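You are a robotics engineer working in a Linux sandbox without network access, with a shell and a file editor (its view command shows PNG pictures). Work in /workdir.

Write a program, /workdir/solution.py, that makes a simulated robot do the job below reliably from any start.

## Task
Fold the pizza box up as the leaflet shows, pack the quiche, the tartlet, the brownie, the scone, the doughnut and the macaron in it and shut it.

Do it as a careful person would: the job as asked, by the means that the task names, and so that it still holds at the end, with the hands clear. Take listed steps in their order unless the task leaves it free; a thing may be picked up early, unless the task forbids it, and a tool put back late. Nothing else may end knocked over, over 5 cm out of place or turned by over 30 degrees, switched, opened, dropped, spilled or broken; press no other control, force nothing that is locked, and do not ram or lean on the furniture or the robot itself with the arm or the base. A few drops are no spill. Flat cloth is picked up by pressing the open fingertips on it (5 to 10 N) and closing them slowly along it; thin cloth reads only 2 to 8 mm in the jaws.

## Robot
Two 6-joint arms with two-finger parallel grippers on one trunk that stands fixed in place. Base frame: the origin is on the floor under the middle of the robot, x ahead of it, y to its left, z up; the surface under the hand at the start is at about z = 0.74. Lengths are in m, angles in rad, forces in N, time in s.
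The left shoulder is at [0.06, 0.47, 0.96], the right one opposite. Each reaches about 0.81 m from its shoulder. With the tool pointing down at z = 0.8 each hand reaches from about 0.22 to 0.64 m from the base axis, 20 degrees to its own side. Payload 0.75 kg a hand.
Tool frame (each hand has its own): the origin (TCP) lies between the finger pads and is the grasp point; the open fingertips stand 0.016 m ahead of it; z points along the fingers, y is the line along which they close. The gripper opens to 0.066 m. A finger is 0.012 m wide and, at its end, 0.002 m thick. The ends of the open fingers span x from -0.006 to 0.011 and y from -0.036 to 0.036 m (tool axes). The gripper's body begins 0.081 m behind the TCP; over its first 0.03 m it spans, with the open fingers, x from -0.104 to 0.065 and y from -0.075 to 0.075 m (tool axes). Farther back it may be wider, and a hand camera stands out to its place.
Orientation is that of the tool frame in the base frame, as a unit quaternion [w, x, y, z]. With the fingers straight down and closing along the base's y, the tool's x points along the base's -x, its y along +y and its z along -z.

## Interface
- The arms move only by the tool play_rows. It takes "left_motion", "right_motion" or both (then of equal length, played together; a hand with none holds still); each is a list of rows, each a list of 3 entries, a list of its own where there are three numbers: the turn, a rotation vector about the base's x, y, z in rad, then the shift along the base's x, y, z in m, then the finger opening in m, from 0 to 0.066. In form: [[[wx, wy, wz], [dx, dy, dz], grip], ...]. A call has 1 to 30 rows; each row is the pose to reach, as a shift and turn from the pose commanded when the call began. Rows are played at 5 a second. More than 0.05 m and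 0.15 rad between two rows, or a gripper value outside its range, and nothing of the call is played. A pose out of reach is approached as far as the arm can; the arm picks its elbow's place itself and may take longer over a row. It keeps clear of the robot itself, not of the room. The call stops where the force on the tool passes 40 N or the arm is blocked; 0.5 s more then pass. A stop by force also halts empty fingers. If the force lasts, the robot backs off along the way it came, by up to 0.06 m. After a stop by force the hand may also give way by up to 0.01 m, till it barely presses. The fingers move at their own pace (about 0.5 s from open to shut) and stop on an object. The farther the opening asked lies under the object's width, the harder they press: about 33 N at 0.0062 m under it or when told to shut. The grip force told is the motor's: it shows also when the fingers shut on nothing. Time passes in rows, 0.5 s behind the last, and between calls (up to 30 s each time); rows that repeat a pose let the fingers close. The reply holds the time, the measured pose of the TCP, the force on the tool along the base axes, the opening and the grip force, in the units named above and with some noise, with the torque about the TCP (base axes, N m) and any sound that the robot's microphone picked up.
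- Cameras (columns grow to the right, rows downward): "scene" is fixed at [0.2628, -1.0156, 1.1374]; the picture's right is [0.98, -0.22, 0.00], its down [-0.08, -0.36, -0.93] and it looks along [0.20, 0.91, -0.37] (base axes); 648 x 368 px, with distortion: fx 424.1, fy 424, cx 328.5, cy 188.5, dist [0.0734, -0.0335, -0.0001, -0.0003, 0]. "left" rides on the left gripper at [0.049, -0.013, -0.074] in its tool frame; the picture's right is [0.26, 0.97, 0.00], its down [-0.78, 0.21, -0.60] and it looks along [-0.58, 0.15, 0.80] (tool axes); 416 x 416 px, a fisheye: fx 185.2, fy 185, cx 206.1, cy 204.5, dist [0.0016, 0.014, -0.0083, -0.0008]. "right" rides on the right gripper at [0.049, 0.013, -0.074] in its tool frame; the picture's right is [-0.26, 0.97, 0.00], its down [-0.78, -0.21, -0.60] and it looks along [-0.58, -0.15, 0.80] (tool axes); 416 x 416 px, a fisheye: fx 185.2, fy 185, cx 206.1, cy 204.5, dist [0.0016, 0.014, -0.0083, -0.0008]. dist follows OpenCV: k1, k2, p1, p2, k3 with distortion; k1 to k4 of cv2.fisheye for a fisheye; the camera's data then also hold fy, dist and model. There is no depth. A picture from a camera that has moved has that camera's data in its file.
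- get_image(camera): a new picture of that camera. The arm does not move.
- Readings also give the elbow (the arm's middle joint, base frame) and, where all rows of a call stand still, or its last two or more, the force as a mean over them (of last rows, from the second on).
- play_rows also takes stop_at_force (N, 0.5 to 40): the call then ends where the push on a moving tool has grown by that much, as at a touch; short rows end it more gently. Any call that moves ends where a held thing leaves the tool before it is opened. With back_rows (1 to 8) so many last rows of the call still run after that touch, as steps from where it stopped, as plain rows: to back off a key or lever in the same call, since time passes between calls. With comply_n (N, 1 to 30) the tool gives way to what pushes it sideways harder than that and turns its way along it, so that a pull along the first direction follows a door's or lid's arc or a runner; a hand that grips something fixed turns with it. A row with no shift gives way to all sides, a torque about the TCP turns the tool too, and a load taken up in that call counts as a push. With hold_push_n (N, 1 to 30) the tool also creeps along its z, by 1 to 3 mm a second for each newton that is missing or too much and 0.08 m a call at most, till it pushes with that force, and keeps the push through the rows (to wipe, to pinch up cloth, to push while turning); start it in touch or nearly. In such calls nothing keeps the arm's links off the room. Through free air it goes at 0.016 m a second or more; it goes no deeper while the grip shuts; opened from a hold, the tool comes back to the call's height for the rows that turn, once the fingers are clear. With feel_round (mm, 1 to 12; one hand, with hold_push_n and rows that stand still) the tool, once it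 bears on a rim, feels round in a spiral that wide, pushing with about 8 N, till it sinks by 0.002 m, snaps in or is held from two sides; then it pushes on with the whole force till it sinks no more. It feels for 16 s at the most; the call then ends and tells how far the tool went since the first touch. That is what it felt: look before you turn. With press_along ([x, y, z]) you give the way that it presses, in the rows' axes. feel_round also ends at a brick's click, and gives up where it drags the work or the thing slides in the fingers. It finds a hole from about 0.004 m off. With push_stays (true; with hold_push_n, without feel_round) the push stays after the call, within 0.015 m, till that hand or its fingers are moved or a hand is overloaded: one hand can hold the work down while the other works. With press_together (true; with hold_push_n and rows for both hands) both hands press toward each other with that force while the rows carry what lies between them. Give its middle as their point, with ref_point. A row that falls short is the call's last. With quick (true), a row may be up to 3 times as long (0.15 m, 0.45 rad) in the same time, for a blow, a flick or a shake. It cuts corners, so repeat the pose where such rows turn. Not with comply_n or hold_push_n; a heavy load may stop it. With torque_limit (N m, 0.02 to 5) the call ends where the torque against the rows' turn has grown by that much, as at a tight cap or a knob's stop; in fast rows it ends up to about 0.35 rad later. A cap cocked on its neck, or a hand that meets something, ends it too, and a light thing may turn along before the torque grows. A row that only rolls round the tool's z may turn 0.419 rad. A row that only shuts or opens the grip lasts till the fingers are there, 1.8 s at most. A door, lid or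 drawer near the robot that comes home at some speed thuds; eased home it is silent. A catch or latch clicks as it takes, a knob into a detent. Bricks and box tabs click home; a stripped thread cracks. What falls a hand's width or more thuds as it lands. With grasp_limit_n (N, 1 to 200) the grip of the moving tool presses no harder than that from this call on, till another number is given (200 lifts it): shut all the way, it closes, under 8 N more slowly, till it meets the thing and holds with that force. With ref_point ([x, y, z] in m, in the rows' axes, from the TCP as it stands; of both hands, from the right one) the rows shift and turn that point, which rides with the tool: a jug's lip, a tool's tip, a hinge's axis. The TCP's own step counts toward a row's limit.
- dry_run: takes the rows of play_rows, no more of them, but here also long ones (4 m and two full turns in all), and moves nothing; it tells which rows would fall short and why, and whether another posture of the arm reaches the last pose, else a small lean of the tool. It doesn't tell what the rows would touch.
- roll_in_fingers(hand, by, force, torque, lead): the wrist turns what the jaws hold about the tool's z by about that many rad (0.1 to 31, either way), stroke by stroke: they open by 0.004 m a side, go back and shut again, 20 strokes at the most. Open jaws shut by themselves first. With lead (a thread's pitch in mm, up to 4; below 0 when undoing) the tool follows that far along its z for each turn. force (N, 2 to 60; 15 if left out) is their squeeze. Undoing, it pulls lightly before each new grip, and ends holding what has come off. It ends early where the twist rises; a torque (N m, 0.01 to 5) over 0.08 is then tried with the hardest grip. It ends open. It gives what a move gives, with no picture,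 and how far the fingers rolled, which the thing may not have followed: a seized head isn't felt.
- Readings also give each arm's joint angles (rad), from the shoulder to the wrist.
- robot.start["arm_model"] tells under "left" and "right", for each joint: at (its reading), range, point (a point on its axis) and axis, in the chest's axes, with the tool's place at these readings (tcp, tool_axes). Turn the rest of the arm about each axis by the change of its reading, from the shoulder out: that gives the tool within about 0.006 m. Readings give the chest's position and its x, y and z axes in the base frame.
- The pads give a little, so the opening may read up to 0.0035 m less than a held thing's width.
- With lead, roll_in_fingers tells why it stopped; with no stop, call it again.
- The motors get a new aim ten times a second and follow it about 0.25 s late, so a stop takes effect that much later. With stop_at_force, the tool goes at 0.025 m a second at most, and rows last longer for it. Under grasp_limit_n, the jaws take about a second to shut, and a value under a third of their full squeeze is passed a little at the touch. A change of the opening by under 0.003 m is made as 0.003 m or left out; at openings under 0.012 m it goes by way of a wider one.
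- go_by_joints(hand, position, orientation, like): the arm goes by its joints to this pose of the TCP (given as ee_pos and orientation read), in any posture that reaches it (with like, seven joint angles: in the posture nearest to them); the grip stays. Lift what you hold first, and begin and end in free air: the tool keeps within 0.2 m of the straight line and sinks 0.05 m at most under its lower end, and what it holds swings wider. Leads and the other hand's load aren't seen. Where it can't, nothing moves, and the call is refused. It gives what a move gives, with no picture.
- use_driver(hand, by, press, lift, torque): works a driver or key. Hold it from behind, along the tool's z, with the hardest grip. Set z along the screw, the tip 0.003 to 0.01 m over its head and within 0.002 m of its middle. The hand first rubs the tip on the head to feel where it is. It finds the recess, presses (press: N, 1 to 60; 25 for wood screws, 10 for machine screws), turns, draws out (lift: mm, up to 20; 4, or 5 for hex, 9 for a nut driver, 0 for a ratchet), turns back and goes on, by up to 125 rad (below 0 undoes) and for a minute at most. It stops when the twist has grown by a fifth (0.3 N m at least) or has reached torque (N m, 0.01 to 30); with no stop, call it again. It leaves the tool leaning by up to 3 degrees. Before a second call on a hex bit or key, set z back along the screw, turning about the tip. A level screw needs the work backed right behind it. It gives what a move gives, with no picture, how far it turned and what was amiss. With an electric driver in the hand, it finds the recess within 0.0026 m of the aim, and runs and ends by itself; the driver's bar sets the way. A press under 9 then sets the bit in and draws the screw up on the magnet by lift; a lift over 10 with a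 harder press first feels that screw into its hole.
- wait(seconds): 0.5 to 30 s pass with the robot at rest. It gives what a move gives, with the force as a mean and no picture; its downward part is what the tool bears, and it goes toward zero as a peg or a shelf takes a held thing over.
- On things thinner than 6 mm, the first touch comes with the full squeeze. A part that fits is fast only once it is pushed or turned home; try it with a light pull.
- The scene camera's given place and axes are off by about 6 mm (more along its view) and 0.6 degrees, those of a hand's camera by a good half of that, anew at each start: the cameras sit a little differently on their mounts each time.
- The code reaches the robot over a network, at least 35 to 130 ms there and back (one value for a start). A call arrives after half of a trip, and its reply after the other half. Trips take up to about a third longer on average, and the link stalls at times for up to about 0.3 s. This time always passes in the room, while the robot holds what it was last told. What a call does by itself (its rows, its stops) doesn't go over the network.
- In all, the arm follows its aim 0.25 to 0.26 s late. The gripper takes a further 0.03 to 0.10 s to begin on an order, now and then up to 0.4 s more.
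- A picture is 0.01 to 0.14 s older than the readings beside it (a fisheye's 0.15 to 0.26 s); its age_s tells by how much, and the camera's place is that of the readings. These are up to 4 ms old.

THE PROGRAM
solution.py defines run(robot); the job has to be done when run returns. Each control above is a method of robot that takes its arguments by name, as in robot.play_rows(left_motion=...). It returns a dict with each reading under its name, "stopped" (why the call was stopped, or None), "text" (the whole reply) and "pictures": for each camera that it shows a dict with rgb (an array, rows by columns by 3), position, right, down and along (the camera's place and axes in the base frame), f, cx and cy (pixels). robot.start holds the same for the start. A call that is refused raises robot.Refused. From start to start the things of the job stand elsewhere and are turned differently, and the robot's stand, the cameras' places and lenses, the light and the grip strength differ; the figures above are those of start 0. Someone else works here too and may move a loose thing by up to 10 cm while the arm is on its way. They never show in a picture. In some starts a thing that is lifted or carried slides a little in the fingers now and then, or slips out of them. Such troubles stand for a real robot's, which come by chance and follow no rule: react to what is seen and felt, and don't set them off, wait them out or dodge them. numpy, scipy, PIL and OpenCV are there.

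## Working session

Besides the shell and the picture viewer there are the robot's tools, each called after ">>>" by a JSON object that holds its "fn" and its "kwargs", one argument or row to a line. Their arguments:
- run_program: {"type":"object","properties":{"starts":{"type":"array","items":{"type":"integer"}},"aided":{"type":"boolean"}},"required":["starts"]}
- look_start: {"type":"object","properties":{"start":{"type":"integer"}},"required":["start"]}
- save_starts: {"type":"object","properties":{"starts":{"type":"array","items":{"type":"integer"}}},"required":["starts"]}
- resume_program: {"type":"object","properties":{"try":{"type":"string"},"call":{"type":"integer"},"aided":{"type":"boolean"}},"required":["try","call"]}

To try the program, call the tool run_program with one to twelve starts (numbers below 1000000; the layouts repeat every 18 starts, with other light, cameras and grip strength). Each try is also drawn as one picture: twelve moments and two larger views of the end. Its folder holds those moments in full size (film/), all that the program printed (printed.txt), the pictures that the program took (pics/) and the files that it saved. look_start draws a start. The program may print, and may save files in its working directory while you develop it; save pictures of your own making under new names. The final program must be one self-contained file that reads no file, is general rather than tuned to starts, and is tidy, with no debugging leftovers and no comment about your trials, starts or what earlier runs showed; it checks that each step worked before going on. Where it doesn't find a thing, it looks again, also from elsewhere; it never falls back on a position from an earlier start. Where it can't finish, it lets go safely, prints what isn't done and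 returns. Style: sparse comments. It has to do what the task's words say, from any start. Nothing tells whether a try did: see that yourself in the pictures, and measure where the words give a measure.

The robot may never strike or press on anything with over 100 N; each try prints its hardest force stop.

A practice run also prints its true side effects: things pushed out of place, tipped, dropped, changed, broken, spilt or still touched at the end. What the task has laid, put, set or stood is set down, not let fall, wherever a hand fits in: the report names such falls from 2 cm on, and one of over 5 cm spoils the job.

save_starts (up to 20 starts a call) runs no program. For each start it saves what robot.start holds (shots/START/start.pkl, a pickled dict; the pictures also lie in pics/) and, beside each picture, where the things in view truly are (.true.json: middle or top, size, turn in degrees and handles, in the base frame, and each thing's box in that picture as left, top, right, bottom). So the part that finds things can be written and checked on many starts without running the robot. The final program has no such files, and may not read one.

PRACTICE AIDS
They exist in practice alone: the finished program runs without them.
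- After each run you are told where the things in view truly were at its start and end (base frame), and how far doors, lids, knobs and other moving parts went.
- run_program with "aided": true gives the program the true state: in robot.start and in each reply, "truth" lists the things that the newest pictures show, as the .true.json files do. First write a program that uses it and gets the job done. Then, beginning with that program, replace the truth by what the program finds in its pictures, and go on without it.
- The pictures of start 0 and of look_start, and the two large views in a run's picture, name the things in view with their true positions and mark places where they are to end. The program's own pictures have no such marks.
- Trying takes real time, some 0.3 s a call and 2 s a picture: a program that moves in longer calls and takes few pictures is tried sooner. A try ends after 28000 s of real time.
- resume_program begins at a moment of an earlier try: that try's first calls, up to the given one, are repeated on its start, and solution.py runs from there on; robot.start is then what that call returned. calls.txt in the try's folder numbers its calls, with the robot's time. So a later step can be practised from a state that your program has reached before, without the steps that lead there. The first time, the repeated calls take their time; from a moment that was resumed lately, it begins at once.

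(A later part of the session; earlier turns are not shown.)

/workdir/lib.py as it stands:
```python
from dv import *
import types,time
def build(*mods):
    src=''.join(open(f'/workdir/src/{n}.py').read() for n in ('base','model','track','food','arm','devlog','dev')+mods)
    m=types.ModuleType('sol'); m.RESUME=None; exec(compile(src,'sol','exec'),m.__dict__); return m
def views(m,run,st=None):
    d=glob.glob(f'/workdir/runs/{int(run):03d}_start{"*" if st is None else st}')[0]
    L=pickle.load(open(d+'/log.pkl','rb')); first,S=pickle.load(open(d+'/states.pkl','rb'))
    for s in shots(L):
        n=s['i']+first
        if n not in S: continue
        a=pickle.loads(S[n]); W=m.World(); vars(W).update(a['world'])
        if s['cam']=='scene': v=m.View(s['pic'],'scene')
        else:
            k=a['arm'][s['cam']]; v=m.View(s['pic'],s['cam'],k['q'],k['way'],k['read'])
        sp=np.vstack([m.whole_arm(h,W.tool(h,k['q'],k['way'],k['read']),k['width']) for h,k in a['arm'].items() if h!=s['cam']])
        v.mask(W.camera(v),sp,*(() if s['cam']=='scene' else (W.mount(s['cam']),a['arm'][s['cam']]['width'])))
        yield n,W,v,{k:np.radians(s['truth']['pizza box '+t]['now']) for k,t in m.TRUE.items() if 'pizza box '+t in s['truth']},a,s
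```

```bash
cd /workdir; cat runs/050*/printed.txt | cut -c1-170 | head -20; cat runs/038*/printed.txt | cut -c1-150 | head -50; cat t8.py
```

```text
stroke 0.19234392402067152 (-1, np.float64(1.1102230246251565e-16)) 0
609 under: s+=89 s-=89 w+=88 w-=95 front=90 top=81 inner=98 lid=-2 flap=77 box(430,-118,741,-13,t0) r(-0,0,1) w0 g9 F(1,-1,-2)
611 lid 34: lid=3 r(1,-1,0) w0 g8 F(1,-1,-2)
613 lid 69: lid=10 r(2,-1,2) w10 g0 F(-1,-1,-1)
615 lid 109: be+=90 be-=90 back=90 lid=14 r(2,-3,-1) w65 g0 F(-2,-4,1)
617 lid 126: lid=34 r(2,-1,-0) w65 g0 F(-2,-3,1)
619 lid 143: lid=51 r(2,-1,0) w65 g0 F(-2,-4,1)
622 lid 155: lid=59 box(429,-112,741,-13,t0) r(-0,2,2) w66 g0 F(-2,-1,2)
tuck (1, np.float64(0.4500000000000003)) 0.7831393051315454
[90.531  59.5528 77.7401]
628 before: l(1,-1,2) w66 g0 F(2,-3,-0)
630 in: lid=61 flap=121 l(-7,-4,-6) w66 g0 F(-2,6,1) r(0,3,2) w66 g0 F(-1,-0,1)
632 down: flap=96 l(-11,-14,2) w66 g0 F(1,-2,1) r(0,3,2) w66 g0 F(-1,-1,2)
634 down: lid=70 box(432,-111,741,-12,t0) l(-5,-8,4) w66 g0 F(-0,-0,2) r(0,3,2) w66 g0 F(-1,-0,1)
636 roll: be+=91 be-=91 lid=52 flap=93 box(440,-109,741,-13,t0) l(4,-34,64) w66 g1 F(-9,10,23) r(2,5,8) w66 g1 F(-7,-8,15)
637 press: be+=96 be-=96 lid=50 l(4,-44,78) w66 g1 F(-8,11,31)
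639 off: be+=90 be-=90 back=89 lid=41 flap=96 box(444,-51,742,-14,t0) l(-5,-6,1) w66 g0 F(-0,-0,-2)
642 later: back=86 box(446,-51,746,-13,t2) l(-3,-6,9) w66 g0 F(-1,-1,-1)
286 gripped: s-=89 fe+=90 fe-=90 be-=89 front=90 top=81 inner=98 box(382,-171,741,-5,t0) r off(1.0,-0.9,-0.5) w2.7 g22 F(0,-0,-0)
287 moved: box(419,-128,743,0,t1) r off(-0.1,-1.2,0.3) w2.0 g23 F(-2,-2,1)
289 off 63/103:
fold wing+ right -1 0.15 0.02 0.76
295 over a=0.018: s+=89 be+=90 r off(-0.5,0.3,-2.8) w66.0 g0 F(3,0,-2)
296 touch 2.1: r off(-0.1,0.1,2.1) w64.8 g0 F(-2,0,15)
297 close (w60) -1.5: r off(-0.7,-2.4,-3.6) w58.3 g4 F(3,1,3)
298 close (w60) -1.3: w+=3 r off(0.7,-2.5,0.1) w58.0 g4 F(4,-0,7)
299 close (w60) -1.5: w+=6 r off(0.9,-2.5,-0.3) w57.9 g3 F(5,0,6)
300 roll 19 (w57) -1.4: w+=0 r off(-0.7,-2.6,-0.2) w54.2 g0 F(4,1,7)
301 roll 38 (w54) -0.9: r off(-0.4,-2.2,-0.5) w50.0 g0 F(3,-1,8)
stopped: None row 3 (row 3: the arm can't take that pose from this posture; short by 0.004 m and 0.087 rad)
302 roll 57 (w50) 2.0: r off(0.0,0.0,0.0) w45.8 g0 F(4,0,5)
stopped: None row 1 (row 1: the arm can't take that pose from this posture; short by 0.005 m and 0.07 rad)
303 let go: r off(0.0,0.0,0.0) w48.6 g0 F(4,-2,6)
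stopped: None row 1 (row 1: the arm can't take that pose from this posture; short by 0.01 m and 0.087 rad)
305 off 120/142: box(416,-127,742,-1,t0)
fold wing+ right -1 -0.45 0.02 0.91
310 over a=0.018: box(414,-126,742,-2,t0) r off(1.2,0.6,0.0) w65.5 g0 F(-4,-1,1)
311 touch 1.6: r off(0.4,-0.4,1.7) w64.2 g0 F(-4,0,10)
312 close (w60) -0.6: r off(0.2,-1.5,-1.9) w52.5 g0 F(4,0,5)
313 close (w60) -0.5: r off(2.9,-1.7,0.3) w52.2 g0 F(5,1,6)
314 close (w60) -0.7: r off(3.1,-1.7,0.1) w54.5 g0 F(5,1,5)
315 roll 19 (w53) -0.5: r off(2.2,-1.6,-0.1) w49.0 g0 F(5,0,6)
316 roll 38 (w51) 0.2: r off(1.5,-1.6,-0.4) w44.5 g0 F(5,-0,8)
317 roll 57 (w47) 1.6: box(412,-125,742,-2,t0) r off(2.9,0.9,0.5) w43.5 g0 F(5,2,13)
318 let go: r off(-1.0,0.1,-1.9) w66.0 g0 F(0,0,-1)
320 off 83/88:
fold wing+ right -1 -0.45 0.02 0.88
323 over a=0.018: r off(0.2,0.4,0.8) w66.0 g0 F(-2,-2,0)
324 touch 1.7: r off(1.9,1.0,2.0) w65.1 g0 F(-1,2,12)
325 close (w60) -0.1: box(410,-125,742,-3,t0) r off(-0.1,0.1,-1.6) w54.5 g0 F(4,1,5)
326 close (w60) -0.2: r off(1.1,-0.3,-0.0) w54.1 g0 F(5,1,4)
327 close (w60) -0.2: r off(1.3,-0.1,0.1) w54.2 g0 F(4,2,6)
328 roll 19 (w53) -0.0: r off(0.4,-0.2,-0.1) w50.2 g0 F(6,1,7)
329 roll 38 (w50) 0.2: r off(0.1,-0.3,-0.7) w46.0 g0 F(5,1,7)
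330 roll 57 (w46) 1.8: r off(0.3,2.0,-0.1) w40.9 g0 F(3,1,12)
331 let go: box(407,-125,742,-4,t0) r off(-2.0,-1.1,-1.9) w66.0 g0 F(-1,0,-1)
333 off 88/95:
fold wing+ right -1 0.15 0.02 0.42
338 over a=0.018: r off(-1.2,0.0,-0.6) w66.0 g0 F(-3,-1,0)
339 touch 0.6: r off(-0.4,-0.4,0.5) w64.7 g0 F(-6,-2,8)
340 close (w60) -1.5: r off(-0.4,-2.0,-1.8) w53.1 g0 F(4,1,4)
341 close (w60) -1.4: w+=2 r off(2.1,-2.0,0.1) w53.1 g0 F(4,-1,6)
342 close (w60) -1.5: r off(1.7,-2.2,-0.0) w52.4 g0 F(5,-0,4)
343 roll 19 (w51) -1.3: box(405,-125,741,-4,t0) r off(0.9,-1.1,-0.1) w48.5 g0 F(5,1,7)
344 roll 38 (w48) -1.0: r off(0.7,-1.9,-0.6) w44.4 g0 F(4,0,7)
stopped: None row 2 (row 2: the arm can't take that pose from this posture; short by 0.003 m and 0.07 rad)
345 roll 57 (w45) 1.1: r off(0.0,0.0,0.0) w44.3 g0 F(4,1,6)
stopped: None row 1 (row 1: the arm can't take that pose from this posture; short by 0.005 m and 0.087 rad)
from lib import *
m=build()
for run in sys.argv[1:]:
    last={}
    for n,W,v,T,a,s in views(m,run):
        if v.hand=='scene': continue
        out=''
        for k,t in T.items():
            if k in last and abs(last[k]-t)>.06 or k in last and last.get('again')==k:
                g=np.radians(np.arange(0,130,2.5)); t0=time.time()
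                sc=np.array([W.likeness(v,W.frames(**{k:x})) for x in g]); b=g[sc.argmax()]
                second=sc[np.abs(g-b)>.2].max()
                out+=f' {k} {np.degrees(t):.0f}>{np.degrees(b):.0f} ({sc.max()-second:.0f})'+('!!' if abs(b-t)>.09 else ''); last['again']=k if abs(last[k]-t)>.06 else None
        last.update(T)
        if out: print(run,n,out,end=' |')
    print()
print(time.time()-t0)
```

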